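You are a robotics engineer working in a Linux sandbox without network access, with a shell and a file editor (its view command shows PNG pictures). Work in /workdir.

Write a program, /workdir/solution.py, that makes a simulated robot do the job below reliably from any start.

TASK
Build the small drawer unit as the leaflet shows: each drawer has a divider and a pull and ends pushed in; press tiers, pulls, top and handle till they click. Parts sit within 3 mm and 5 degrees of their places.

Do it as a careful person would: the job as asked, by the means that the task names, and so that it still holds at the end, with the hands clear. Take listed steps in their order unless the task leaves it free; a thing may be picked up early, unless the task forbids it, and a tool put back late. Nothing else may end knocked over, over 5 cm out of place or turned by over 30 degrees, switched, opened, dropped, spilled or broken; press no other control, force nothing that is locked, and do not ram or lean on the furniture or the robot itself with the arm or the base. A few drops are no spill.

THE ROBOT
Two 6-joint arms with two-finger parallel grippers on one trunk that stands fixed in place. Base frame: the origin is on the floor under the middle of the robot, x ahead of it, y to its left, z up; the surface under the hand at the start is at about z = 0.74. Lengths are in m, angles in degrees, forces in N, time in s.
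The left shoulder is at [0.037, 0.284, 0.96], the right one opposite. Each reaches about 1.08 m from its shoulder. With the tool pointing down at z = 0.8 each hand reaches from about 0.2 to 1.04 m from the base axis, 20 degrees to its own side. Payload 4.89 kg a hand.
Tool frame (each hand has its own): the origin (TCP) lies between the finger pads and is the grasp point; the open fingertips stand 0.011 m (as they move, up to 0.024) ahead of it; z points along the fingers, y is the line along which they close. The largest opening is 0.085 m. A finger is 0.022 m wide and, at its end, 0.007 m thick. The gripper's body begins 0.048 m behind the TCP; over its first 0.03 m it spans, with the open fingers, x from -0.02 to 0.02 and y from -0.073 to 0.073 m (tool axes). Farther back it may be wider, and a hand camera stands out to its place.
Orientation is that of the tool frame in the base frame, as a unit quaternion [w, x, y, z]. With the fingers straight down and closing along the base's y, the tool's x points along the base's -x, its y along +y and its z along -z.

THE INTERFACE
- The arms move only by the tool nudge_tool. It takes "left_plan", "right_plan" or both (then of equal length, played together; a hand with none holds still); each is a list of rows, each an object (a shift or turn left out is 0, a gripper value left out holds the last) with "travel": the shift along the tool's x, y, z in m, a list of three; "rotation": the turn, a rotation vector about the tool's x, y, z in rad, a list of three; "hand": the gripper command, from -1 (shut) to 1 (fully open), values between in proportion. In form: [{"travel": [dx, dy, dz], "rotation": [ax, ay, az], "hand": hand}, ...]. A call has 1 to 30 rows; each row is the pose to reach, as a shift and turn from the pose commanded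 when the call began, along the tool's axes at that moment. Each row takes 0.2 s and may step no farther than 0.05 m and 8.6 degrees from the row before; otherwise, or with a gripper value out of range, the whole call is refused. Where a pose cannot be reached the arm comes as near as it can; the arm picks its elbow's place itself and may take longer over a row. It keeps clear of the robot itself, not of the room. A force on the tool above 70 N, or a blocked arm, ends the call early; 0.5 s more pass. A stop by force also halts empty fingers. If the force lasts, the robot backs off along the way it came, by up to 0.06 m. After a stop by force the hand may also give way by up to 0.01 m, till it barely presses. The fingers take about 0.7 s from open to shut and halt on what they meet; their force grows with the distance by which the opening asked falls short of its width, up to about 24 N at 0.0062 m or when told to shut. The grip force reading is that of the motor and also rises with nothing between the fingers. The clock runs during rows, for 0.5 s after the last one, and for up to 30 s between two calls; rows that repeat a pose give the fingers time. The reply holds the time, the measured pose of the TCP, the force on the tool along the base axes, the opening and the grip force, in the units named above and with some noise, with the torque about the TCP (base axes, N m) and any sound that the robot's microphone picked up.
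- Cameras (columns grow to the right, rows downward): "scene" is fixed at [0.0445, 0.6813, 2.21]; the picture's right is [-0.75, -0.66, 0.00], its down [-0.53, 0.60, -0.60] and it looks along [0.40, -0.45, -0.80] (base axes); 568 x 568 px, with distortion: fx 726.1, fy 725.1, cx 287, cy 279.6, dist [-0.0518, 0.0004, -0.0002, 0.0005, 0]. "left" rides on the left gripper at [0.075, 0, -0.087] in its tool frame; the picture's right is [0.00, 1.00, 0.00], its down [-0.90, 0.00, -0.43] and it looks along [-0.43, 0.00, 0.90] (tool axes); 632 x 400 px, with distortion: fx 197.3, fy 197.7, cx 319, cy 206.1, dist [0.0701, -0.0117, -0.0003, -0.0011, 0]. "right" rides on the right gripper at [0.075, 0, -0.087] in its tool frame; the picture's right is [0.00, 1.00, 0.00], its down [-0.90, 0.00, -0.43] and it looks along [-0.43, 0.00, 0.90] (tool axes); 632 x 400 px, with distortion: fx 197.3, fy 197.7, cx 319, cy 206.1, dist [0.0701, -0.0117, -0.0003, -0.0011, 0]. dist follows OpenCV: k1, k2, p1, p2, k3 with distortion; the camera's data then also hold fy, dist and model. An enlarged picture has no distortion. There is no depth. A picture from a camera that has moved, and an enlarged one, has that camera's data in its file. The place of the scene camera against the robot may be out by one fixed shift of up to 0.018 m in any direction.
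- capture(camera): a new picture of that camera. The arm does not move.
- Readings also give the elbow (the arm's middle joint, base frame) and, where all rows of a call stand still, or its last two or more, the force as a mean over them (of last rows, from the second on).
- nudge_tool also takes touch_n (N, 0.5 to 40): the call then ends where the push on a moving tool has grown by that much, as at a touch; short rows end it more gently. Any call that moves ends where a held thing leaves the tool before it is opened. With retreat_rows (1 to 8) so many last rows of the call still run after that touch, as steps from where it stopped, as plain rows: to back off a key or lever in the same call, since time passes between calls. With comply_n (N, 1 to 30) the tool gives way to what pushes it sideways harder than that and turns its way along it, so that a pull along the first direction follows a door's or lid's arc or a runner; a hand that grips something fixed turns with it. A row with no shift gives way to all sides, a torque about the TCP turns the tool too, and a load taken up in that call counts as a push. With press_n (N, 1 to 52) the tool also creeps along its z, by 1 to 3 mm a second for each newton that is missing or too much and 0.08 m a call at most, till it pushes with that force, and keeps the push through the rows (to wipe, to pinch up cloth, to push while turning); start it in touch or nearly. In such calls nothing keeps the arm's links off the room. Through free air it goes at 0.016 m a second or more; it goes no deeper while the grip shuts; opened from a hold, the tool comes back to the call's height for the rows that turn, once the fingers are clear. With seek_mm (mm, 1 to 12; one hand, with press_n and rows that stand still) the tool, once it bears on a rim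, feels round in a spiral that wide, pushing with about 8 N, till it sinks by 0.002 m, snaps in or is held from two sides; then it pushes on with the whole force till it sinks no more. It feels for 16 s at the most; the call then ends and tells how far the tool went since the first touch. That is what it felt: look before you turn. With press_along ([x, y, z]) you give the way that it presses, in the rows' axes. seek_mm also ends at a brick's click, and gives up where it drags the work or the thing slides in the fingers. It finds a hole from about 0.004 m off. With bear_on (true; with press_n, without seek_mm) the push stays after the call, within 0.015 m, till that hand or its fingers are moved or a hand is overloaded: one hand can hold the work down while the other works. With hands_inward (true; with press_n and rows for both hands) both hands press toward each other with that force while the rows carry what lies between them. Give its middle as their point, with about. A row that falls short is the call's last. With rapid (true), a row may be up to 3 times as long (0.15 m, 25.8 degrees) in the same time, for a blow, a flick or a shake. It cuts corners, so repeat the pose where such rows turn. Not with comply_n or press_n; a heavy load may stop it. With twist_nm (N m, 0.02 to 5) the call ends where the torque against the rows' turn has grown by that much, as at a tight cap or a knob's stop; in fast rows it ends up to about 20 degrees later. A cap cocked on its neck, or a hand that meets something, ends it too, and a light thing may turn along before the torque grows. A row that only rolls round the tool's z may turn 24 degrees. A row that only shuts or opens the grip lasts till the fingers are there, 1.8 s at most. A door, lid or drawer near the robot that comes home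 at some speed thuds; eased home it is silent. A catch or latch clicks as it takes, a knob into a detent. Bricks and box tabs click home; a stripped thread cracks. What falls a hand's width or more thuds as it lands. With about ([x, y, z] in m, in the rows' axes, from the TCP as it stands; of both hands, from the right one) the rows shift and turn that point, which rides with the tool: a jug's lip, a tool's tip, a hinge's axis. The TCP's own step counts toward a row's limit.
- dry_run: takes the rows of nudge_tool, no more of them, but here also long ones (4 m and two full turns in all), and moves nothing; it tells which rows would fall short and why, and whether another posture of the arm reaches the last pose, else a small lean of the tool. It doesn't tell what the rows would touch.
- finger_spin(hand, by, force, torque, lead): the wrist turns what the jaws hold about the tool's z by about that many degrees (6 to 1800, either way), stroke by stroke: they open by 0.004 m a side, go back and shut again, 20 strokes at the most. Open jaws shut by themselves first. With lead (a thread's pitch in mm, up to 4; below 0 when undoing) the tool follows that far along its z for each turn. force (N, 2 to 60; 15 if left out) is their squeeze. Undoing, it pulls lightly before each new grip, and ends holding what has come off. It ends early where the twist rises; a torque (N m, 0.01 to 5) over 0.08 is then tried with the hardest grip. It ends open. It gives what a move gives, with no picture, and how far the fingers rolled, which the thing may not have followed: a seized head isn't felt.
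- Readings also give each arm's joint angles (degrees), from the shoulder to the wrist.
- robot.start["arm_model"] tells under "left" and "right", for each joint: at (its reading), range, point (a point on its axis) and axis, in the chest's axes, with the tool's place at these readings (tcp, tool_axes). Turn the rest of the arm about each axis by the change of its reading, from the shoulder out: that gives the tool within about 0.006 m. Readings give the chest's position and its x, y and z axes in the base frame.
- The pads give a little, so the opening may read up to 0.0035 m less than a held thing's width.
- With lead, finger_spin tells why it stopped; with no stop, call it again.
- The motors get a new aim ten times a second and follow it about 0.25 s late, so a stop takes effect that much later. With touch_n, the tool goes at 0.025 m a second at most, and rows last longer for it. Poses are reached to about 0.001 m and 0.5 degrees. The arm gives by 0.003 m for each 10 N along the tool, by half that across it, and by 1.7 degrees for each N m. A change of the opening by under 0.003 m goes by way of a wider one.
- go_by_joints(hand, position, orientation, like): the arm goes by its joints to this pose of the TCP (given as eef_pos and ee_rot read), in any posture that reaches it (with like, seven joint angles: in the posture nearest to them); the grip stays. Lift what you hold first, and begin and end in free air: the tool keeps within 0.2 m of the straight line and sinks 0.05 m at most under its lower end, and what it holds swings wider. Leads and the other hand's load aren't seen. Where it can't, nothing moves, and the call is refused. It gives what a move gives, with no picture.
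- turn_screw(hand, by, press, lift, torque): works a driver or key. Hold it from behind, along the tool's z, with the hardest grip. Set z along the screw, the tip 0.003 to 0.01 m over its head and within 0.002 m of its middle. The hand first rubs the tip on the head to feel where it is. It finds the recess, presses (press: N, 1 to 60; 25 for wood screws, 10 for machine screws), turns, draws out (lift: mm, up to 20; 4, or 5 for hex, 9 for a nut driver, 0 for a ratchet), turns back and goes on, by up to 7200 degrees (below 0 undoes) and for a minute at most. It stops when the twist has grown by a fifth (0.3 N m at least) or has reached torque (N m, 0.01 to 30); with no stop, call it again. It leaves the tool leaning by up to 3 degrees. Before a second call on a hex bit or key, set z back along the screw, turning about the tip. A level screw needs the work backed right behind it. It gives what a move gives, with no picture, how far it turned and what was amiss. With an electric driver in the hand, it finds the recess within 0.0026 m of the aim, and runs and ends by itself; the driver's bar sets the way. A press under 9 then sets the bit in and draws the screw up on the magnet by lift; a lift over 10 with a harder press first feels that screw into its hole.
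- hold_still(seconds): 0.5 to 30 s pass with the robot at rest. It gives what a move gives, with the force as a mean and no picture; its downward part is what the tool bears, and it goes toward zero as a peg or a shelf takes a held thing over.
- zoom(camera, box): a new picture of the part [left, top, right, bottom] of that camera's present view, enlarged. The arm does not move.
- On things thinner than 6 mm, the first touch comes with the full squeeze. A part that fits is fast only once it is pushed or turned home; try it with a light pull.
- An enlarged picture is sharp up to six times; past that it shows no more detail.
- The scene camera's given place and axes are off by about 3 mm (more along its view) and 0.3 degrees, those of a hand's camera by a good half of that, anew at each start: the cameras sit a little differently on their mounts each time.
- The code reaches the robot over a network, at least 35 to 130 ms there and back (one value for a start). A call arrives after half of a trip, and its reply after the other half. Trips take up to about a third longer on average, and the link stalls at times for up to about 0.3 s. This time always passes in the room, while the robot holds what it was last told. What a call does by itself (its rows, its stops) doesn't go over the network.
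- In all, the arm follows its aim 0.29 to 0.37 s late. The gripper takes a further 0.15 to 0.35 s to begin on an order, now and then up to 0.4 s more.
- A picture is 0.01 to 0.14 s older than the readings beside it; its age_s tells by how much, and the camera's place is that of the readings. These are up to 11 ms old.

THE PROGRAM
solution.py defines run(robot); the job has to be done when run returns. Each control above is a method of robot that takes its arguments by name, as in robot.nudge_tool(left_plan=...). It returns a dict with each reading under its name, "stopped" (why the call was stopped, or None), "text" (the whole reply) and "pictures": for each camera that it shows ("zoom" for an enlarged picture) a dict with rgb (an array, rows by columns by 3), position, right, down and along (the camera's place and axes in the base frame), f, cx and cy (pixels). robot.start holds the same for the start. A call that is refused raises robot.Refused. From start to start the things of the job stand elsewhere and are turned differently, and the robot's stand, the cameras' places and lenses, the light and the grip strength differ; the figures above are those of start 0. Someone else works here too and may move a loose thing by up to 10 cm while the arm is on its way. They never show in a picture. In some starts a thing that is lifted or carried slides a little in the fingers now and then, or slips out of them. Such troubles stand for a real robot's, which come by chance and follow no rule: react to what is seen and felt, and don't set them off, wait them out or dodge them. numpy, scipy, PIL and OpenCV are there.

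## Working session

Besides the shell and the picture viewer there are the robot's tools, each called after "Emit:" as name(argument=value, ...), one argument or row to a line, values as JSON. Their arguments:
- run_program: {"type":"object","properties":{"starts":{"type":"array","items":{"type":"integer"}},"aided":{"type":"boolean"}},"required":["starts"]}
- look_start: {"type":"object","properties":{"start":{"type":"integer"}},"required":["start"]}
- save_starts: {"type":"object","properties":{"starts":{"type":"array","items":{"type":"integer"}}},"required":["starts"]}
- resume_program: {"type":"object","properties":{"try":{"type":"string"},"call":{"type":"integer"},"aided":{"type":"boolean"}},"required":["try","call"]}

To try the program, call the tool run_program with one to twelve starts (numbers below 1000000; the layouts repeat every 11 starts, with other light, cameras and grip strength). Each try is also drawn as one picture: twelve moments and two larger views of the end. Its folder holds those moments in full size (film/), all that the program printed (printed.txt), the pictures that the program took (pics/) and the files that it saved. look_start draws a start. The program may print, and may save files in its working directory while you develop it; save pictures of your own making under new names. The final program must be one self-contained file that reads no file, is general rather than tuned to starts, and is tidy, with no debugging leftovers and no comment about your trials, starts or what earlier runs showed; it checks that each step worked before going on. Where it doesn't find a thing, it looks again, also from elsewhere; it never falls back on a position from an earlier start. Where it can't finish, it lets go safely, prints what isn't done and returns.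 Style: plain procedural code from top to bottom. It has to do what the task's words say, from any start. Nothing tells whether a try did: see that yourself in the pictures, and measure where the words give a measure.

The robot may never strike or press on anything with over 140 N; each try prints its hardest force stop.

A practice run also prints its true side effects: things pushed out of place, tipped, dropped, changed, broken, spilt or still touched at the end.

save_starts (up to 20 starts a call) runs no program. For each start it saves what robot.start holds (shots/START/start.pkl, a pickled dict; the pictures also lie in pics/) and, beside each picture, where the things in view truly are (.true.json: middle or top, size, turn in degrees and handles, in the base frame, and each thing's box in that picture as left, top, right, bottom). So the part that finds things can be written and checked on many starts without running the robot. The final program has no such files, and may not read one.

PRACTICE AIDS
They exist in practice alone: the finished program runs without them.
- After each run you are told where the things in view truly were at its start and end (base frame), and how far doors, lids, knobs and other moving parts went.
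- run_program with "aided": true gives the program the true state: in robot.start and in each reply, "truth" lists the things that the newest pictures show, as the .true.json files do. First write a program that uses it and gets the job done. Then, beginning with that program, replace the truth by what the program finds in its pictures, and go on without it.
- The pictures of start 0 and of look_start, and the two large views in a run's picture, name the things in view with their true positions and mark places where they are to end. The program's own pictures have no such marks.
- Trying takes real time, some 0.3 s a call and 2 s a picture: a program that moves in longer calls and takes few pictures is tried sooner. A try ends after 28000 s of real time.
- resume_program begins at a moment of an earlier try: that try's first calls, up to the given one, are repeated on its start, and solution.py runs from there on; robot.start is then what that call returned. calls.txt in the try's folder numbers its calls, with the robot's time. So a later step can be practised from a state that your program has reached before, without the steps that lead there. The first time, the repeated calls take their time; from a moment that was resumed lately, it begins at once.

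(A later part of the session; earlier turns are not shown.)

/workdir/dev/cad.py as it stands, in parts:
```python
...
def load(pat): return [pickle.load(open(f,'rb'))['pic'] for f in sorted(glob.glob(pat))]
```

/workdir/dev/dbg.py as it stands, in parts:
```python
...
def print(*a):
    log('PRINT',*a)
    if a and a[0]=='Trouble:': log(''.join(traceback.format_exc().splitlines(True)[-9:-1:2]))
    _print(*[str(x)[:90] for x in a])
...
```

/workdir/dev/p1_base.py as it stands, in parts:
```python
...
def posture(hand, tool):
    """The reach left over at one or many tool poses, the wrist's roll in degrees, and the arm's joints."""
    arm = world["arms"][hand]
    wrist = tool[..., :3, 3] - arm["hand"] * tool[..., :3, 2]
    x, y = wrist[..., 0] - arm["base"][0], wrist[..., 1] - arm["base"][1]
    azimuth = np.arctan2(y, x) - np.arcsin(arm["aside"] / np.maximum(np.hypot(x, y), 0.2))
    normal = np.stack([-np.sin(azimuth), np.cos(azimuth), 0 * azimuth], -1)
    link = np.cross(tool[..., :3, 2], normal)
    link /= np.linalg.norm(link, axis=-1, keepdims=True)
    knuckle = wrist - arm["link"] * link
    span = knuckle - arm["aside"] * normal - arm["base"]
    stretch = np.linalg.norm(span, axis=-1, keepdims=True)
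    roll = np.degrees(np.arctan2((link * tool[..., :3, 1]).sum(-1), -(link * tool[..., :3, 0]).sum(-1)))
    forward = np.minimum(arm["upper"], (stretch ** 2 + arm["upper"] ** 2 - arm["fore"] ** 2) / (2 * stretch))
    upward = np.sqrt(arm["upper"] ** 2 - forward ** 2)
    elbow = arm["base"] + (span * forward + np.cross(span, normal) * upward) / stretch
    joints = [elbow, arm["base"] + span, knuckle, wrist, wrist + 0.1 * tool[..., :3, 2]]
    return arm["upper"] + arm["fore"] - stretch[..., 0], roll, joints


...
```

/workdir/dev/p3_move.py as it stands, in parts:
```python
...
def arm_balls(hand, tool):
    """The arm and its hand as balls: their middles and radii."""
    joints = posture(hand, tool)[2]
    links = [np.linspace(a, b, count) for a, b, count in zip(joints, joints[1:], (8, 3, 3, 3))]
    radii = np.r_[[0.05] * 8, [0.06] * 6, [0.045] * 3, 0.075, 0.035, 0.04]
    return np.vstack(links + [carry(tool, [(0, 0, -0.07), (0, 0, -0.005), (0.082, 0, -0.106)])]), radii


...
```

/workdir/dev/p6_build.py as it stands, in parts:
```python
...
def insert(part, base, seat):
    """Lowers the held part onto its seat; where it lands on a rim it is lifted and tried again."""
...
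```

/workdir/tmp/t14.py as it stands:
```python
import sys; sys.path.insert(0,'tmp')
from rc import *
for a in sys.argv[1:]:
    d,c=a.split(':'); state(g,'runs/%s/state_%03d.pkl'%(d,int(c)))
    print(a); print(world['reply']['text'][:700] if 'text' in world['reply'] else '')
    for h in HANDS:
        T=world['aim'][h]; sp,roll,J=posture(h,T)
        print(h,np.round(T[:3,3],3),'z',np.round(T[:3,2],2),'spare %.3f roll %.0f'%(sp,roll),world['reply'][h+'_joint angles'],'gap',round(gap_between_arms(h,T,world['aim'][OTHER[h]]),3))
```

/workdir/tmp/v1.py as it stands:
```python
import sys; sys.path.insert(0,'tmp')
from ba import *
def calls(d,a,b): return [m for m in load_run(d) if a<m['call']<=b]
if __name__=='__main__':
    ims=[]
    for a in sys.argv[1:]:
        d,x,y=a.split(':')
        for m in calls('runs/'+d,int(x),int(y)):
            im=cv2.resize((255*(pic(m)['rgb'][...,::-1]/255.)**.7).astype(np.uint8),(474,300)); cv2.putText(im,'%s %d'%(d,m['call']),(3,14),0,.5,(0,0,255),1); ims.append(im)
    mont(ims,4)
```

```bash
cd /workdir && cat tmp/rc.py tmp/hs.py tmp/t19.py; python - <<'E'
import pickle,glob,numpy as np
s=pickle.load(open(sorted(glob.glob('shots/*/start.pkl'))[0],'rb'))
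for h in ('left','right'):
    m=s['arm_model'][h]
    for k,v in m.items(): print(h,k,np.round(v,3).tolist())
E
python tmp/t14.py 031_start41:338 031_start41:180 031_start42:207 031_start42:604 031_start42:660 031_start40:566 | cut -c1-260 | grep -v '^\(left\|right\)_\|^clock\|^chest'
```

```text
# replays 'recognise' states
import sys,re,time; sys.path.insert(0,'tmp')
from v1 import *
def recs(d):
    L=open(d+'/log.txt').read().split('\n'); out=[]
    for i,l in enumerate(L):
        m=re.match(r'== state (\d+) recognise (.*) real',l)
        if m:
            x=next(x for x in L[i:] if x.startswith('>> recognise')); f=next((x for x in L[i:] if x.startswith('<< fit_freely')),'')
            a=eval(x[13:]); out.append((int(m[1]),m[2],np.array(a[0])/1000,a[1],f[14:]))
    return out
_M={}
def setup(d,c,name):
    state(g,d+'/state_%03d.pkl'%c); part=named(name)
    if d not in _M: _M[d]=load_run(d)
    M=_M[d]; upto=[m for m in M if m['call']<=c]
    far=[m for m in upto if abs(m['f']/M[0]['f']-1)<.06][-8:]
    part['pose']=None
    return part,[pic(m) for m in far],[pic(m) for m in upto[-4:]]
def get(a):
    d,c=a.split(':'); d='runs/'+d; c,name,spot,true,was=next(h for h in recs(d) if h[0]==int(c))
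    return setup(d,c,name)+(spot,true,was)
def evim(v): return np.uint8(127+127*np.clip(v['rgb'],-1,1))
def crop(p,im,c,k,w=200,h=160):
    u,v=(k*pixels(p,c)).astype(int); im=cv2.copyMakeBorder(im,400,400,400,400,0); u=np.clip(u,0,im.shape[1]-800)+400; v=np.clip(v,0,im.shape[0]-800)+400; return im[v-h:v+h,u-w:u+w]
# hunt cases
import sys; sys.path.insert(0,'tmp')
from rc import *
from rc import _M
def hunts(d):
    L=open(d+'/log.txt').read().split('\n')
    return [(int(m[1]),m[2]) for m in (re.match(r'== state (\d+) hunt (.*) real',l) for l in L) if m]
def truths(d,c,part):
    M=_M[d]; out=[]
    near=[m for m in M if m['call']<=c]; far=[m for m in near if abs(m['f']/M[0]['f']-1)<.06][-8:]
    for m in far:
        for t in m['truth'] or []:
            if 'centre' in t and part['kind'] in t['name'].split()[-1]:
                c0=np.array(t['centre'])
                if all(np.linalg.norm(c0-centre_of(o))>.012 for o in others_than(part) if o['kind']==part['kind']) and all(np.linalg.norm(c0-o[0])>.01 for o in out): out.append((c0,t.get('yaw'),t.get('tilt')))
    return out
def survey_pics(d,c):
    L=open(d+'/log.txt').read().split('\n'); i=next(i for i,l in enumerate(L) if l.startswith('== state %d hunt'%c))
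    j=max(k for k in range(i) if L[k].startswith('>> survey')); c0=int(L[j+1].split()[0][1:])
    return [pic(m) for m in _M[d] if c0<m['call']<=c0+11]
def case(d,c,name):
    part,_,_=setup(d,c,name); return part,survey_pics(d,c),truths(d,c,part)
if __name__=='__main__':
    seen=[]
    for d in sorted(glob.glob('runs/%s*'%sys.argv[1])):
        for c,name in hunts(d):
            part,far,tr=case(d,c,name)
            key=(d,[np.round(t[0],2).tolist() for t in tr])
            if key in seen: continue
            seen.append(key); t=time.time()
            sp=likely_spots(part,[evidence(p,part) for p in far])
            print('%s:%d'%(d[5:],c),name,[(np.round(t[0]*1000).astype(int).tolist(),t[1],t[2],next(((k,int(1000*np.linalg.norm(s-t[0]))) for k,s in enumerate(sp) if np.linalg.norm(s-t[0])<.05),'MISS')) for t in tr],'%.0fs'%(time.time()-t),flush=True)
import sys; sys.path.insert(0,'tmp')
from rc import *
ims=[]
for a in sys.argv[1:]:
    d,c=a.split(':'); state(g,'runs/%s/state_%03d.pkl'%(d,int(c)))
    ims.append(plan_view(g,world,a,k=800)[:480,200:960])
    for p in others_than():
        if p['astray']: print(a,p['name'],np.round(centre_of(p)*1000),np.round(p['pose'][2,:3],2),'room gap',gap_to_room(carry(p['pose'],p['shape']['skin'])).min(),len(list(itertools.islice(picks_of(p),50))))
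mont(ims,2)
left at [9.78, 19.57, 0.0, 86.69, 106.26, 90.0, 9.76]
left range [[-170.0, 170.0], [-95.0, 112.0], [0.0, 0.0], [2.0, 164.0], [-66.0, 273.0], [-170.0, 170.0], [-175.0, 175.0]]
left point [[0.06, 0.42, 0.0], [0.037, 0.284, 0.0], [0.037, 0.284, 0.0], [0.199, 0.389, 0.4], [0.57, 0.325, 0.291], [0.548, 0.2, 0.291], [0.647, 0.183, 0.191]]
left axis [[0.0, 0.0, -1.0], [0.17, 0.986, 0.0], [0.0, 0.0, 0.0], [0.17, 0.986, 0.0], [-0.17, -0.986, 0.0], [0.986, -0.17, 0.0], [0.0, 0.0, 1.0]]
031_start41:338
left hand out of reach, approached as far as the arm can: row 1 (row 1: the arm would meet the other arm; short by 0.012 m and 2.0 degrees)
left [0.853 0.165 0.922] z [-0.19 -0.36 -0.91] spare 0.045 roll 116 [2.2, 56.6, 0.0, 38.1, 84.1, 68.3, -116.1] gap 0.108
right [0.616 0.144 0.886] z [ 0.61 -0.35 -0.71] spare 0.155 roll 73 [47.9, 49.1, 0.0, 71.7, 132.4, 133.6, 73.1] gap 0.108
031_start41:180
left hand out of reach, approached as far as the arm can: row 6 (row 6: the arm would meet the other arm; short by 0.019 m and 0.0 degrees)
ri
left [ 0.59  -0.099  1.055] z [ 0.61  0.35 -0.71] spare 0.166 roll -71 [46.9, 32.6, 0.0, 74.3, 120.0, 133.3, 71.4] gap 0.125
right [ 0.745 -0.187  0.836] z [-0.    0.71 -0.71] spare 0.239 roll -99 [-6.0, 41.5, 0.0, 89.9, 125.1, 45.5, -98.7] gap 0.125
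031_start42:207
right hand out of reach, approached as far as the arm can: row 7 (row 7: the arm would meet the other arm
left [0.996 0.291 0.907] z [ 0.35  0.61 -0.71] spare 0.023 roll -62 [9.5, 70.9, 0.0, 27.0, 117.2, 131.6, 62.1] gap 0.179
right [0.462 0.06  0.876] z [ 0.53 -0.14 -0.84] spare 0.339 roll 50 [48.6, 28.1, 0.0, 108.4, 153.2, 119.2, 50.0] gap 0.179
031_start42:604
right hand out of reach, approached as far as the arm can: row 3 (row 3: the arm would meet the othe
left [0.98  0.355 0.97 ] z [ 0.37  0.21 -0.91] spare 0.056 roll -26 [-1.3, 54.7, 0.0, 43.3, 120.3, 101.6, 26.4] gap 0.176
right [0.475 0.11  0.875] z [ 0.49 -0.28 -0.83] spare 0.253 roll 88 [52.0, 35.3, 0.0, 92.7, 133.5, 123.9, 87.6] gap 0.176
031_start42:660
right hand out of reach, approached as far as the arm can: row 9 (row 9: the arm would meet the o
left [0.936 0.286 0.929] z [ 0.35  0.61 -0.71] spare 0.075 roll -63 [10.4, 57.8, 0.0, 49.7, 126.2, 131.6, 63.2] gap 0.064
right [0.541 0.075 0.909] z [ 0.18 -0.37 -0.91] spare 0.173 roll 108 [42.7, 37.4, 0.0, 76.1, 106.2, 113.4, 108.1] gap 0.064
031_start40:566
right hand out of reach, approached as far as the arm can: row 15 (row 15: the arm would meet the other 
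left [0.996 0.293 0.907] z [ 0.35  0.61 -0.71] spare 0.022 roll -62 [9.2, 70.9, 0.0, 26.9, 117.1, 131.4, 62.0] gap 0.096
right [0.583 0.108 0.953] z [ 0.35 -0.2  -0.91] spare 0.172 roll 70 [42.1, 35.8, 0.0, 75.8, 119.4, 112.7, 69.5] gap 0.096Traceback (most recent call last):
  File "<stdin>", line 5, in <module>
    return _wrapfunc(a, 'round', decimals=decimals, out=out)
    return _wrapit(obj, method, *args, **kwds)
    result = getattr(arr, method)(*args, **kwds)
numpy._core._exceptions._UFuncOutputCastingError: Cannot cast ufunc 'multiply' output from dtype('float64') to dtype('bool') with casting rule 'same_kind'
```

```bash
cd /workdir && grep -h "Trouble" runs/0{25,26,27,28,29,30,31}*/log.txt runs/029*/printed.txt 2>/dev/null | sed 's/[0-9]//g' | sort | uniq -c | sort -rn | head -50
```

```text
     43 PRINT Trouble: the left hand was stopped on its way: the held thing left the tool
     43 PRINT Trouble: drill
     31 PRINT Trouble: the right hand was stopped on its way: the held thing left the tool
     14 PRINT Trouble: the fingers don't get at the divider 
     13 PRINT Trouble: the right hand was stopped on its way: stopped in row  (right hand): the held thing left the tool; the commanded pose is now the measured one
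      9 PRINT Trouble: the grey tier is not where it was
      9 PRINT Trouble: the fingers don't get at the handle
      8 PRINT Trouble: the fingers did not close on the divider 
      8 PRINT Trouble: no divider is to be seen
      7 PRINT Trouble: the left hand was stopped on its way: the arm fell short
      6 PRINT Trouble: the drawer  is not seen in the unit
      4 Trouble: the left hand was stopped on its way: stopped in row  (left hand): the held thing left the tool; the commanded pose is now the measured one
      4 PRINT Trouble: the right hand was stopped on its way: the arm fell short
      4 PRINT Trouble: the pull  is not where it was
      4 PRINT Trouble: the left hand was stopped on its way: stopped in row  (left hand): the held thing left the tool; the commanded pose is now the measured one
      4 PRINT Trouble: the fingertips can't get there
      3 PRINT Trouble: the yellow tier is not where it was
      3 PRINT Trouble: the divider  has been moved
      2 Trouble: the drawer  is not where it was
      2 Trouble: the divider  could not be lifted
      2 PRINT Trouble: the top tray could not be lifted
      2 PRINT Trouble: the right hand could not give way
      2 PRINT Trouble: the purple tier met something above the table
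      2 PRINT Trouble: the pull  does not go onto its seat
      2 PRINT Trouble: the pull  could not be lifted
      2 PRINT Trouble: the handle does not go onto its seat
      2 PRINT Trouble: the grey tier met something above the table
      2 PRINT Trouble: the fingers did not close on the drawer 
      2 PRINT Trouble: the divider  is not where it was
      2 PRINT Trouble: need at least one array to concatenate
      1 Trouble: the yellow tier is not where it was
      1 Trouble: the yellow tier could not be lifted
      1 Trouble: the right hand was stopped on its way: stopped in row  (right hand): the held thing left the tool; the commanded pose is now the measured one
      1 Trouble: the right hand could not give way
      1 Trouble: the purple tier is not where it was
      1 Trouble: the left hand was stopped on its way: the arm fell short
      1 Trouble: the hands could not part
      1 Trouble: the fingers did not close on the pull 
      1 Trouble: the drawer  could not be lifted
      1 Trouble: the divider  does not go onto its seat
      1 Trouble: no divider is to be seen
      1 PRINT Trouble: the yellow tier could not be lifted
      1 PRINT Trouble: the top tray does not go onto its seat
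      1 PRINT Trouble: the purple tier could not be lifted
      1 PRINT Trouble: the pull  sits badly in the fingers
      1 PRINT Trouble: the pull  is not seen after shifting it
      1 PRINT Trouble: the handle has been moved
      1 PRINT Trouble: the grey tier is not seen in the fingers
      1 PRINT Trouble: the fingers met something on their way to the pull 
      1 PRINT Trouble: the fingers met something on their way to the handle
```

```bash
cd /workdir && cat > tmp/ed.py <<'E'
import sys; sys.path.insert(0,'dev'); from sub import *
sub('p1_base.py','''    joints = [elbow, arm["base"] + span, knuckle, wrist, wrist + 0.1 * tool[..., :3, 2]]
''','''    joints = [arm["base"] + arm["aside"] * normal, elbow + arm["aside"] * normal, elbow, arm["base"] + span,
              knuckle, wrist, wrist + 0.1 * tool[..., :3, 2]]
''')
sub('p3_move.py','''zip(joints, joints[1:], (8, 3, 3, 3))]
    radii = np.r_[[0.05] * 8, [0.06] * 6, [0.045] * 3, 0.075, 0.035, 0.04]''','''zip(joints, joints[1:], (8, 3, 8, 3, 3, 3))]
    radii = np.r_[[0.065] * 11, [0.05] * 8, [0.06] * 6, [0.045] * 3, 0.075, 0.035, 0.04]''')
E
python tmp/ed.py; grep -n "arm_balls\|posture(" dev/p*.py; cat tmp/v1.py; cat dev/off.py | head -40;  python tmp/t14.py 031_start41:338 031_start41:180 031_start42:207 031_start42:604 031_start42:660 031_start40:566 | cut -c1-260 | grep 'gap'
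```

```text
dev/p1_base.py:320:def posture(hand, tool):
dev/p3_move.py:31:def arm_balls(hand, tool):
dev/p3_move.py:33:    joints = posture(hand, tool)[2]
dev/p3_move.py:54:        middles, radii = arm_balls(each, frame)
dev/p3_move.py:66:    spare, roll, _ = posture(hand, tool)
dev/p3_move.py:90:        over_the_stop = np.abs(np.diff([posture(hand, tool)[1] for tool in [start] + path])).max() > 180
dev/p3_move.py:99:    return shifted(tool, out / np.linalg.norm(out) * min(0, 1.1 * (posture(hand, tool)[0] - 0.9 * LEAST_SPARE)))
import sys; sys.path.insert(0,'tmp')
from ba import *
def calls(d,a,b): return [m for m in load_run(d) if a<m['call']<=b]
if __name__=='__main__':
    ims=[]
    for a in sys.argv[1:]:
        d,x,y=a.split(':')
        for m in calls('runs/'+d,int(x),int(y)):
            im=cv2.resize((255*(pic(m)['rgb'][...,::-1]/255.)**.7).astype(np.uint8),(474,300)); cv2.putText(im,'%s %d'%(d,m['call']),(3,14),0,.5,(0,0,255),1); ims.append(im)
    mont(ims,4)
# offline helpers
import sys,pickle,json,glob,numpy as np,cv2
def load_code(*parts):
    g={}
    exec(compile(''.join(open(f'/workdir/dev/{p}.py').read()+'\n\n' for p in parts),'code','exec'),g)
    return g
def truth(s):
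    t=json.load(open(f'/workdir/shots/{s%11}/pics/000_scene.true.json'))['things']
    for c in('left','right'):
        for u in json.load(open(f'/workdir/shots/{s%11}/pics/000_{c}.true.json'))['things']:
            if not any(v['name']==u['name'] and np.allclose(v['centre'],u['centre'],atol=.002) for v in t): t.append(u)
    return t
class Fake:
    def __init__(s,start): s.start=start
def survey(g,s):
    d=pickle.load(open(f'/workdir/runs/007_start{s}/survey.pkl','rb'))
    g['begin'](Fake(d['start'])); return d['pics']
def overlay(g,pic,parts,k=2,gamma=.7):
    im=cv2.resize((255*(pic['rgb']/255.)**gamma).astype(np.uint8)[...,::-1],None,fx=k,fy=k,interpolation=cv2.INTER_CUBIC).copy()
    for part in parts:
        if part['pose'] is None: continue
        P,uv,n=g['edge_samples']([part],np.eye(4),pic,1)
        if len(P)<2: continue
        st,pl=g['edge_peaks'](pic,uv,n,3); a=(st*np.exp(-.5*(pl/.8)**2)).max(1)
        for p,o in zip(uv,a):
            cv2.circle(im,tuple(np.round(((p+.5)*k-.5)*4).astype(int)),3,(0,255,0) if o>.35 else (0,0,255),-1,cv2.LINE_AA,2)
    return im
def mont(ims,n,out='/workdir/tmp/a.png'):
    h=max(i.shape[0] for i in ims); w=max(i.shape[1] for i in ims)
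    W=np.zeros((h*((len(ims)+n-1)//n),w*n,3),np.uint8)
    for j,im in enumerate(ims):
        if im.ndim==2: im=np.dstack([im]*3)
        W[h*(j//n):h*(j//n)+im.shape[0],w*(j%n):w*(j%n)+im.shape[1]]=im
    cv2.imwrite(out,W)
def plan_view(g,w,title='',extra=(),k=380):
    A=g['AREA']; h=(w['room']==0).sum(2)
    im=np.dstack([np.clip(h*3+(h>0)*40,0,255),(w['margin']>0)*70,(w['margin']>0)*70]).astype(np.uint8)
    im=cv2.resize(im,None,fx=k*.005,fy=k*.005,interpolation=cv2.INTER_NEAREST)
    C=dict(yellow=(0,220,220),purple=(220,0,160),grey=(170,170,170),white=(255,255,255),teal=(120,220,0),wood=(0,110,200))
    def px(P): return np.round((P[:,1::-1]-(A[2],A[0]))*k*4).astype(np.int32)
left [0.853 0.165 0.922] z [-0.19 -0.36 -0.91] spare 0.045 roll 116 [2.2, 56.6, 0.0, 38.1, 84.1, 68.3, -116.1] gap 0.029
right [0.616 0.144 0.886] z [ 0.61 -0.35 -0.71] spare 0.155 roll 73 [47.9, 49.1, 0.0, 71.7, 132.4, 133.6, 73.1] gap 0.029
left [ 0.59  -0.099  1.055] z [ 0.61  0.35 -0.71] spare 0.166 roll -71 [46.9, 32.6, 0.0, 74.3, 120.0, 133.3, 71.4] gap 0.042
right [ 0.745 -0.187  0.836] z [-0.    0.71 -0.71] spare 0.239 roll -99 [-6.0, 41.5, 0.0, 89.9, 125.1, 45.5, -98.7] gap 0.042
left [0.996 0.291 0.907] z [ 0.35  0.61 -0.71] spare 0.023 roll -62 [9.5, 70.9, 0.0, 27.0, 117.2, 131.6, 62.1] gap 0.02
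right [0.462 0.06  0.876] z [ 0.53 -0.14 -0.84] spare 0.339 roll 50 [48.6, 28.1, 0.0, 108.4, 153.2, 119.2, 50.0] gap 0.02
left [0.98  0.355 0.97 ] z [ 0.37  0.21 -0.91] spare 0.056 roll -26 [-1.3, 54.7, 0.0, 43.3, 120.3, 101.6, 26.4] gap 0.011
right [0.475 0.11  0.875] z [ 0.49 -0.28 -0.83] spare 0.253 roll 88 [52.0, 35.3, 0.0, 92.7, 133.5, 123.9, 87.6] gap 0.011
left [0.936 0.286 0.929] z [ 0.35  0.61 -0.71] spare 0.075 roll -63 [10.4, 57.8, 0.0, 49.7, 126.2, 131.6, 63.2] gap 0.002
right [0.541 0.075 0.909] z [ 0.18 -0.37 -0.91] spare 0.173 roll 108 [42.7, 37.4, 0.0, 76.1, 106.2, 113.4, 108.1] gap 0.002
left [0.996 0.293 0.907] z [ 0.35  0.61 -0.71] spare 0.022 roll -62 [9.2, 70.9, 0.0, 26.9, 117.1, 131.4, 62.0] gap -0.007
right [0.583 0.108 0.953] z [ 0.35 -0.2  -0.91] spare 0.172 roll 70 [42.1, 35.8, 0.0, 75.8, 119.4, 112.7, 69.5] gap -0.007
```

```bash
cd /workdir && cat dev/p2_see.py
```

```text
# ---------------------------------------------------------------- pictures

# Logarithms of red over green and of blue over green, less those of the table.
TINTS = {"table": (0.0, 0.0), "plain": (0.13, -0.1), "purple": (0.3, 0.5), "yellow": (0.34, -1.15),
         "teal": (-0.7, -0.14), "wood": (0.45, -0.6), "leaf": (-0.25, -0.9)}


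def snap(hand, box):
    """An enlarged picture, with the state of the robot when it was taken."""
    reply = world["robot"].zoom(camera=hand, box=[int(round(side)) for side in box])
    listen(reply)
    return dict(reply["pictures"]["zoom"], hand=hand, tools={each: tool_at(each) for each in HANDS})


def camera_of(picture):
    return picture["tools"][picture["hand"]] @ pose(CAMERA_AT, CAMERA_AXES) @ screw(world["mount"][picture["hand"]])


def pixels(picture, points):
    seen = carry(inverse(camera_of(picture)), points)
    return seen[..., :2] / np.maximum(seen[..., 2:], MM) * picture["f"] + (picture["cx"], picture["cy"])


def in_frame(picture, spots):
    return ((spots > 2) & (spots < np.array(picture["rgb"].shape[1::-1]) - 3)).all(-1)


def sample(image, spots):
    spots = np.clip(spots, -9, 9999).astype(np.float32)
    return cv2.remap(image, spots[..., 0], spots[..., 1], cv2.INTER_LINEAR, borderMode=cv2.BORDER_REPLICATE)


def shades(picture):
    if "shades" not in picture:
        picture["shades"] = np.log(cv2.GaussianBlur(picture["rgb"].astype(np.float32), (0, 0), 0.7) + 12)
    return picture["shades"]


def tints(picture):
    """Two colour ratios and the brightness of each pixel."""
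    red, green, blue = cv2.split(np.log(cv2.GaussianBlur(picture["rgb"].astype(np.float32), (0, 0), 1.3) + 4))
    return np.dstack([red - green, blue - green, (red + green + blue) / 3])


def learn_table_tint(pictures):
    ground = table_grid(0.01, 0)[8:45, 15:95]
    for hand in HANDS:
        values = np.vstack([sample(tints(picture), pixels(picture, ground))[in_frame(picture, pixels(picture, ground))]
                            for picture in pictures if picture["hand"] == hand])
        counts, reds, blues = np.histogram2d(values[:, 0], values[:, 1], np.arange(-0.5, 0.5, 0.01))
        red, blue = np.unravel_index(ndimage.gaussian_filter(counts, 2).argmax(), counts.shape)
        commonest = np.hypot(values[:, 0] - reds[red], values[:, 1] - blues[blue]) < 0.04
        world["tint"][hand] = np.median(values[commonest], 0)


def colour_mask(picture, colour):
    if "masks" not in picture:
        values = tints(picture) - world["tint"][picture["hand"]].astype(np.float32)
        nearest = np.argmin([np.hypot(values[..., 0] - a, values[..., 1] - b) for a, b in TINTS.values()], axis=0)
        masks = {name: nearest == index for index, name in enumerate(TINTS)}
        black = masks["table"] & (values[..., 2] < -1.15)
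        masks["table"] &= ~black
        light = values[..., 2] - cv2.blur(values[..., 2] * masks["table"], (99, 99)) / (
            cv2.blur(masks["table"].astype(np.float32), (99, 99)) + 0.02)
        dim = masks["table"] & (light < np.minimum(-0.25, 8 * values[..., 0] - 0.72))
        masks["grey"] = black | dim | masks["plain"] & (light < 0.15)
        masks["white"] = masks["plain"] & (light > -0.4)
        masks["teal"] |= (values[..., 0] < -0.16) & (np.abs(values[..., 1] + 0.13) < 0.08)
        masks["yellow"] |= masks["wood"]
        masks["wood"] |= masks["grey"]
        picture["masks"] = masks
    return picture["masks"][colour].astype(np.float32)


def table_grid(step, height):
    x, y = np.meshgrid(np.arange(AREA[0], AREA[1], step), np.arange(AREA[2], AREA[3], step), indexing="ij")
    return np.dstack([x, y, np.full_like(x, world["table"] + height)])


# ------------------------------------------------------------ fitting edges

def behind(points, eye, frame, boxes, grow):
    """Which points the boxes hide from the eye."""
    local = carry(inverse(frame), points).astype(np.float32)
    ray = carry(inverse(frame), eye).astype(np.float32) - local
    ray = 1 / np.where(np.abs(ray) < 1e-9, 1e-9, ray)
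    first, last = np.zeros((len(boxes), len(points)), np.float32), np.ones((len(boxes), len(points)), np.float32)
    for axis in range(3):
        low = (boxes[:, 2 * axis, None] - grow - local[:, axis]) * ray[:, axis]
        high = (boxes[:, 2 * axis + 1, None] + grow - local[:, axis]) * ray[:, axis]
        first, last = np.maximum(first, np.minimum(low, high)), np.minimum(last, np.maximum(low, high))
    return (first < last).any(0)


def covers_in(picture, parts):
    """All that may hide the parts in a picture: its frame, its boxes, how much to grow them, and its colour."""
    return ([(picture["tools"][holder_of(other)] @ other["grip"] if holder_of(other) else other["pose"],
              other["shape"]["boxes"], -0.06 * MM, other["colour"]) for other in others_than(*parts)]
            + [(picture["tools"][hand], gripper_boxes(opening_of(hand))[:-1], 0.7 * MM, "hand") for hand in HANDS])


def in_view(points, picture, parts, move):
    """Which points of the parts, moved so, a picture should show."""
    eye = camera_of(picture)[:3, 3]
    clear = in_frame(picture, pixels(picture, points))
    own = [(move @ part["pose"], part["shape"]["boxes"], -0.06 * MM, part["colour"]) for part in parts]
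    for frame, boxes, grow, _ in own + covers_in(picture, parts):
        if not clear.any():
            break
        ray = eye - points[clear]
        share = np.clip(((frame[:3, 3] - points[clear]) * ray).sum(1) / (ray * ray).sum(1), 0, 1)
        if np.linalg.norm(points[clear] + share[:, None] * ray - frame[:3, 3], axis=1).min() < 0.16:
            clear[clear] = ~behind(points[clear], eye, frame, boxes, grow)
    return clear


def edge_samples(parts, move, picture, stride):
    """Edge points that a picture should show, their pixels, and the direction across the edge there."""
    eye = camera_of(picture)[:3, 3]
    points = np.vstack([carry(move @ part["pose"], part["shape"]["points"][::stride]) for part in parts])
    along = np.vstack([part["shape"]["along"][::stride] @ (move @ part["pose"])[:3, :3].T for part in parts])
    aside = np.cross(along, points - eye)
    width = np.linalg.norm(aside, axis=1) + 1e-9
    points += aside * (np.concatenate([part["shape"]["radius"][::stride] for part in parts]) / width)[:, None]
    keep = (width > 0.3 * np.linalg.norm(points - eye, axis=1)) & in_view(points, picture, parts, move)
    points, spots = points[keep], pixels(picture, points[keep])
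    tangent = pixels(picture, points + MM * along[keep]) - spots
    return points, spots, tangent[:, ::-1] * (1, -1) / (np.linalg.norm(tangent, axis=1, keepdims=True) + 1e-9)


def edge_peaks(picture, spots, across, reach):
    """The strength, 0 to 1, and the exact place of the edges met on a line through each spot."""
    steps = np.arange(-reach - 2, reach + 3)
    line = spots[:, None] + steps[None, :, None] * across[:, None]
    values = sum(sample(shades(picture), line + side * (across[:, None, ::-1] * (1, -1))) for side in (-1.5, 0, 1.5))
    slope = np.linalg.norm(values[:, 2:] - values[:, :-2], axis=2) / 3
    before, here, after = slope[:, :-2], slope[:, 1:-1], slope[:, 2:]
    strength = ((here > before) & (here >= after)) * here ** 3 / (here ** 3 + 0.075 ** 3)
    return strength, steps[2:-2] + np.clip(0.5 * (before - after) / (before - 2 * here + after - 1e-9), -0.5, 0.5)


def search_weights(slopes, strength, weights, spread):
    """Draws samples, ever closer together, for the move that lays most edge points on edges."""
    reach = strength.shape[1] // 2
    mean, root = np.zeros(len(weights)), spread * np.eye(len(weights))
    for _ in range(6):
        blur = max(0.8, 0.22 * np.sqrt(((slopes @ root) ** 2).sum(1).mean()))
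        smooth = np.minimum(ndimage.gaussian_filter1d(strength, blur, axis=1) * 2.5 * blur, 1)
        smooth[:, [0, -1]] = smooth.mean(1, keepdims=True)
        tries = mean + world["rng"].standard_normal((300, len(weights))) @ root.T
        columns = np.clip(tries @ slopes.T + reach + 0.5, 0, 2 * reach).astype(int)
        score = smooth[np.arange(len(slopes)), columns].mean(1) - 0.003 * ((weights + tries) ** 2).sum(1)
        best = tries[np.argsort(-score)[:24]]
        mean = best[:12].mean(0)
        root = np.linalg.cholesky(np.atleast_2d(np.cov(best.T)) + 0.08 * root @ root.T)
    return weights + mean


def settle_weights(slopes, strength, places, weights):
    """Least squares on the nearest edges. Returns the weights, and each point's edge and agreement."""
    step, rows = np.zeros(len(weights)), np.arange(len(slopes))
    for width in (2.0, 1.5, 1.2, 1.0, 0.8, 0.8):
        pull = strength * np.exp(-0.5 * ((places - (slopes @ step)[:, None]) / width) ** 2)
        nearest = pull.argmax(1)
        trust = 0.25 * pull[rows, nearest, None] * slopes
        step = np.linalg.solve(trust.T @ slopes + np.eye(len(weights)), trust.T @ places[rows, nearest] - weights)
    return weights + step, places[rows, nearest], pull[rows, nearest]


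def colour_share(parts, move, pictures):
    found = []
    for picture in pictures:
        for part in parts:
            points = carry(move @ part["pose"], part["shape"]["skin"])
            points = points[in_view(points, picture, parts, move)]
            if len(points):
                mask = cv2.dilate(colour_mask(picture, part["colour"]), np.ones((3, 3), np.uint8))
                found += list(sample(mask, pixels(picture, points)[None])[0])
    return float(np.mean(found)) if found else 0.0


def fit(parts, pictures, frame, spread, rough=False):
    """Moves the parts as one, by about spread (mm and degrees along frame's axes), onto their edges.

    Each picture may slide a little as well, since no camera's place is known exactly.
    Returns the move, the share of edge points that were met, by how many these
    outweigh the rest, the share of the right colour, and the pairs of points
    and pixels for each picture.
    """
    modes = np.diag(np.r_[np.array(spread[:3]) * MM, np.radians(spread[3:])])[:, np.flatnonzero(spread)]
    weights, slides = np.zeros(modes.shape[1]), np.zeros((len(pictures), 2))
    plays = [picture["f"] * (0.25 * MM / apart(camera_of(picture), frame)[0] + 0.0012) for picture in pictures]

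    def move_by(values):
        return frame @ screw(modes @ values) @ inverse(frame)

    for search, stride in ((1.0, 5), (0, 3)) if rough else ((1.0, 3), (0.2, 2), (0, 1), (0, 1)):
        move = move_by(weights)
        nudges = [move_by(weights + 0.01 * unit) @ inverse(move) for unit in np.eye(len(weights))]
        seen, slopes = [], []
        for index, picture in enumerate(pictures):
            points, spots, across = edge_samples(parts, move, picture, stride)
            if len(points) > 3:
                seen.append((picture, points, spots + plays[index] * slides[index], across))
                moved = [((pixels(picture, carry(nudge, points)) - spots) * across).sum(1) for nudge in nudges]
                slid = np.kron(np.eye(len(pictures))[index], plays[index] * across)
                slopes.append(np.c_[100 * np.array(moved).T, slid])
        if sum(len(each[1]) for each in seen) * stride < 40:
            return {"move": np.eye(4), "edges": 0.0, "gain": 0.0, "colour": 0.0, "quality": 0.0, "pairs": []}
        slopes = np.vstack(slopes)
        reach = int(min(90, 5 + 2.6 * search * np.sqrt((slopes ** 2).sum(1).mean())))
        peaks = [edge_peaks(picture, spots, across, reach) for picture, _, spots, across in seen]
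        strength, places = (np.vstack(each) for each in zip(*peaks))
        if search:
            weights = search_weights(slopes[:, :len(weights)], strength, weights, search)
        else:
            values, found, agreement = settle_weights(slopes, strength, places, np.r_[weights, slides.ravel()])
            weights, slides = values[:len(weights)], values[len(weights):].reshape(-1, 2)
    ends = np.cumsum([len(each[1]) for each in seen])[:-1]
    pairs = [(picture, carry(inverse(move), points)[met], (spots + offsets[:, None] * across)[met], across[met])
             for (picture, points, spots, across), offsets, met
             in zip(seen, np.split(found, ends), np.split(agreement > 0.35, ends))]
    move = move_by(weights)
    edges, colour = float(agreement.mean()), colour_share(parts, move, pictures)
    return {"move": move, "edges": edges, "gain": (edges - 0.25) * stride * len(agreement), "colour": colour,
            "quality": edges * colour ** 2, "pairs": pairs}


def fit_at(part, place, pictures, spread, rough=False):
    """A fit of one part from a given place, along and about the base frame's axes."""
    return fit([dict(part, pose=place)], pictures, pose(carry(place, part["shape"]["middle"])), spread, rough)


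def fit_standing(parts, pictures, shift, swing, rough=False):
    """A fit of parts that can only have slid and turned on what they stand on. The cameras may misjudge the height."""
    frame = upright(*centre_of(parts[0]), yaw_of(parts[0]["pose"]))
    result = fit(parts, pictures, frame, (*np.broadcast_to(shift, 2), 0 if rough else 0.4, 0, 0, swing), rough)
    result["move"][2, 3] = 0
    return result


def is_sound(result, least=0.42):
    return result["edges"] > least and result["colour"] > 0.35


def standing_out(drawer):
    """How far a drawer is from being pushed in."""
    return SEATS["drawer"][1] - carry(inverse(drawer["base"]["pose"]), drawer["pose"][:3, 3])[1]


def follow(part, pictures):
    """Follows a standing part, and first its base, to where the pictures show it. Returns whether they do."""
    while part["fast"]:
        part = part["base"]
    base, running = part["base"], part["kind"] == "drawer" and part["placed"]
    if base is not None:
        follow(base, pictures)
    tries = [(part["pose"], 1.5, 1.2), (part["pose"], 7, 6)]
    if running:
        tries = [(base["pose"] @ pose(SEATS["drawer"]) @ pose((0, -out, 0)), (0.4, shift), 0.2)
                 for out, shift in [(standing_out(part), 1.5)] + [(out, 8) for out in np.arange(0.004, 0.06, 0.012)]]
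    result = {"edges": -1.0}
    for place, shift, swing in tries:
        if result["edges"] < 0.52:
            other = fit_standing(with_riders(part, place, True), pictures, shift, swing)
            possible = not running or standing_out(dict(part, pose=other["move"] @ place)) > -0.005
            if possible and other["edges"] > result["edges"] + 0.04:
                result = dict(other, place=other["move"] @ place)
    if not is_sound(result, 0.3 if running else 0.42):
        return False
    put(part, result["place"])
    if base is not None:
        part["seat"] = inverse(base["pose"]) @ part["pose"]
    return True


# ------------------------------------------------------------ finding parts

def colour_map(pictures, colour, height, step):
    """How surely each place on a level above the table shows a colour."""
    ground = table_grid(step, height)
    total, count = 0, 0
    for picture in pictures:
        spots = pixels(picture, ground)
        inside = in_frame(picture, spots)
        total, count = total + inside * sample(colour_mask(picture, colour), spots), count + inside
    return (total / np.maximum(count, 1)).astype(np.float32) ** 2


def map_value(field, points, *levels):
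    """What a map of the table, one cell each MAP_STEP, holds under the points."""
    cells = np.round((points[..., :2] - (AREA[0], AREA[2])) / MAP_STEP).astype(int)
    cells = np.clip(cells, 0, np.array(field.shape[:2]) - 1)
    return field[(cells[..., 0], cells[..., 1], *levels)]


def table_margin(points):
    return map_value(world["margin"], points)


def outline_table(pictures):
    """Maps how far each place lies inside the table's edges."""
    bare = (colour_map(pictures, "table", 0, MAP_STEP) > 0.2).astype(np.uint8)
    top = np.zeros_like(bare)
    cv2.fillConvexPoly(top, cv2.convexHull(cv2.findNonZero(cv2.morphologyEx(bare, cv2.MORPH_OPEN, np.ones((5, 5))))), 1)
    world["margin"] = MAP_STEP * (ndimage.distance_transform_edt(top) - ndimage.distance_transform_edt(1 - top))


def map_obstacles(pictures):
    """Maps the room left around all that is neither table nor part, level by level."""
    masks = []
    for picture in pictures:
        mask = colour_mask(picture, "table")
        for part in others_than(*world["held"].values()):
            corners = carry(part["pose"], widened(part["shape"], 0.004))
            cv2.fillConvexPoly(mask, cv2.convexHull(np.round(pixels(picture, corners)).astype(np.int32)), 1.0)
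        mask = cv2.morphologyEx(cv2.medianBlur(mask, 5), cv2.MORPH_OPEN, np.ones((9, 9)))
        masks.append(cv2.erode(mask, np.ones((3, 3))))
    filled, levels = world["margin"] > 0.012, []
    for height in np.arange(0, MAP_HEIGHT, MAP_STEP):
        ground = table_grid(MAP_STEP, height)
        for picture, mask in zip(pictures, masks):
            spots = pixels(picture, ground)
            filled = filled & ~(in_frame(picture, spots) & (sample(mask, spots) > 0.5))
        filled = ndimage.binary_opening(filled, np.ones((2, 2)))
        levels.append(filled)
    world["room"] = MAP_STEP * ndimage.distance_transform_edt(~np.dstack(levels)).astype(np.float32)


def proposals(part, pictures, level, near, count):
    """Upright poses on a level, within a circle, at which the part's widest section covers its colour best."""
    step = 0.002 if part["kind"] in ("pull", "divider", "handle") else 0.004
    rest = pose(level * UP - part["shape"]["middle"] * (1, 1, 0))
    ticks = np.arange(-0.1, 0.1001, step) if step > 0.003 else np.arange(-0.056, 0.0561, step)
    plane = np.stack(np.meshgrid(ticks, ticks, [0.0], indexing="ij"), -1).reshape(-1, 3)
    heights = carry(rest, part["shape"]["boxes"].reshape(-1, 3, 2).mean(2))[:, 2]
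    sections = [box_distance(carry(inverse(rest), plane + z * UP), part["shape"]["boxes"]) < step / 2 for z in heights]
    widest = int(np.argmax(np.sum(sections, axis=1)))
    section = sections[widest].reshape(len(ticks), -1).astype(np.float32)
    ring = cv2.dilate(section, np.ones((7, 7), np.uint8)) - cv2.dilate(section, np.ones((3, 3), np.uint8))
    kernel = section / section.sum() - 0.5 * ring / ring.sum()
    colours = colour_map(pictures, part["colour"], heights[widest] - world["table"], step)
    ground = table_grid(step, 0)
    allowed = np.linalg.norm(ground[..., :2] - near[0][:2], axis=2) < near[1]
    colours *= table_margin(ground) > -0.01
    allowed &= table_margin(ground) > 0
    for other in others_than(part):
        if other["kind"] != "rack" and not holder_of(other):
            corners = (carry(other["pose"], other["shape"]["corners"])[:, 1::-1] - ground[0, 0, 1::-1]) / step
            cv2.fillConvexPoly(colours, cv2.convexHull(np.round(corners).astype(np.int32)), 0.0)
    yaws = np.arange(0, 180 if part["kind"] in SYMMETRIC else 360, 10)
    pivot = (len(ticks) // 2,) * 2
    kernels = [cv2.warpAffine(kernel, cv2.getRotationMatrix2D(pivot, float(yaw), 1), kernel.shape) for yaw in yaws]
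    scores = np.array([allowed * cv2.filter2D(colours, -1, each, borderType=cv2.BORDER_CONSTANT) for each in kernels])
    found = []
    while len(found) < count and scores.max() > 0.3:
        k, i, j = np.unravel_index(scores.argmax(), scores.shape)
        found.append(upright(*ground[i, j, :2], 0, yaws[k]) @ rest)
        scores[np.arange(k - 3, k + 4) % len(yaws), max(0, i - 8):i + 9, max(0, j - 8):j + 9] = 0
    return found


def best_pose(part, pictures, poses):
    """Of the given poses, each fitted, the one that suits the pictures best, and its quality."""
    def fitted(place, shift, swing, rough):
        result = fit_standing(with_riders(part, place), pictures, shift, swing, rough)
        return result["move"] @ place, result["quality"]

    if not poses:
        return None, 0.0
    swing = 15 if part["kind"] == "pull" else 6
    ranked = sorted((fitted(place, 5, swing, True) for place in poses), key=lambda each: -each[1])
    best = max((fitted(place, 2, 3, False) for place, _ in ranked[:3]), key=lambda each: each[1])
    if part["kind"] not in TWO_FACED or part["placed"]:
        return best
    centre = carry(best[0], part["shape"]["middle"])
    return max((fitted(spun(best[0], centre, UP, yaw), 1.5, 1.5, False) for yaw in (0, 180)), key=lambda each: each[1])


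def look(hand, parts, border=0.012):
    """An enlarged picture of the parts, where they are thought to be."""
    lens, tool = world["lens"][hand], tool_at(hand)
    corners = np.vstack([carry(part["pose"], widened(part["shape"], border)) for part in parts])
    seen = carry(inverse(tool @ pose(CAMERA_AT, CAMERA_AXES)), corners)
    spots = seen[:, :2] / np.maximum(seen[:, 2:], 0.02) * lens["f"] + (lens["cx"], lens["cy"])
    whole = np.array(lens["rgb"].shape[1::-1])
    low, high = np.clip(spots.min(0), 0, whole), np.clip(spots.max(0), 0, whole)
    size = whole * np.clip(((high - low) / whole).max(), 0.2, 1)
    corner = np.clip((low + high - size) / 2, 0, whole - size)
    return snap(hand, np.r_[corner, corner + size])


def calibrate(pictures, shift):
    """Finds how the cameras really sit on the hands, and the table's height, from parts seen from many sides."""
    parts = [part for part in world["parts"] if part["kind"] in HOLLOW and part["pose"] is not None]
    units = np.r_[[2 * MM] * 3, [np.radians(0.2)] * 3]

    def moves(values):
        world["mount"] = {hand: units * values[6 * k:6 * k + 6] for k, hand in enumerate(HANDS)}
        return [pose(centre_of(part) + MM * np.r_[x, y, values[12]], turn(UP, yaw)) @ pose(-centre_of(part))
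                for part, (x, y, yaw) in zip(parts, values[13:].reshape(-1, 3))]

    def misfit(values, pairs):
        tried = moves(values)
        return np.concatenate([values[:12], 0.1 * values[12:]] + [
            ((pixels(picture, carry(tried[index], points[::3])) - spots[::3]) * across[::3]).sum(1)
            for index, (picture, points, spots, across) in pairs])

    pairs = []
    for index, part in enumerate(parts):
        for picture in pictures:
            result = fit_standing([part], [picture], shift, shift / 3)
            if result["edges"] > 0.4 and len(result["pairs"][0][1]) > 150:
                pairs.append((index, result["pairs"][0]))
    guess = np.r_[world["mount"]["left"] / units, world["mount"]["right"] / units, np.zeros(1 + 3 * len(parts))]
    values = least_squares(misfit, guess, loss="soft_l1", f_scale=0.4, max_nfev=12, args=(pairs,)).x
    for part, move in zip(parts, moves(values)):
        part["pose"] = move @ part["pose"]
    for part in others_than(*parts):
        part["pose"] = shifted(part["pose"], values[12] * MM * UP)
    world["table"] += values[12] * MM
```

```bash
cd /workdir && cat tmp/o0.txt tmp/o1.txt | grep -c .; cat tmp/o0.txt tmp/o1.txt | grep "POS.* rej\|NEG.* acc\|err [0-9][0-9].* acc" | cut -c1-220
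```

```text
41
POS 031_start42:350 divider 1 rej err 46 e0.51 c0.84 lk0.51 [728. 199. 766.] [ 0.52 -0.05  0.86] [([749.0, 239.0, 755.0], -60.0, 0)]
```

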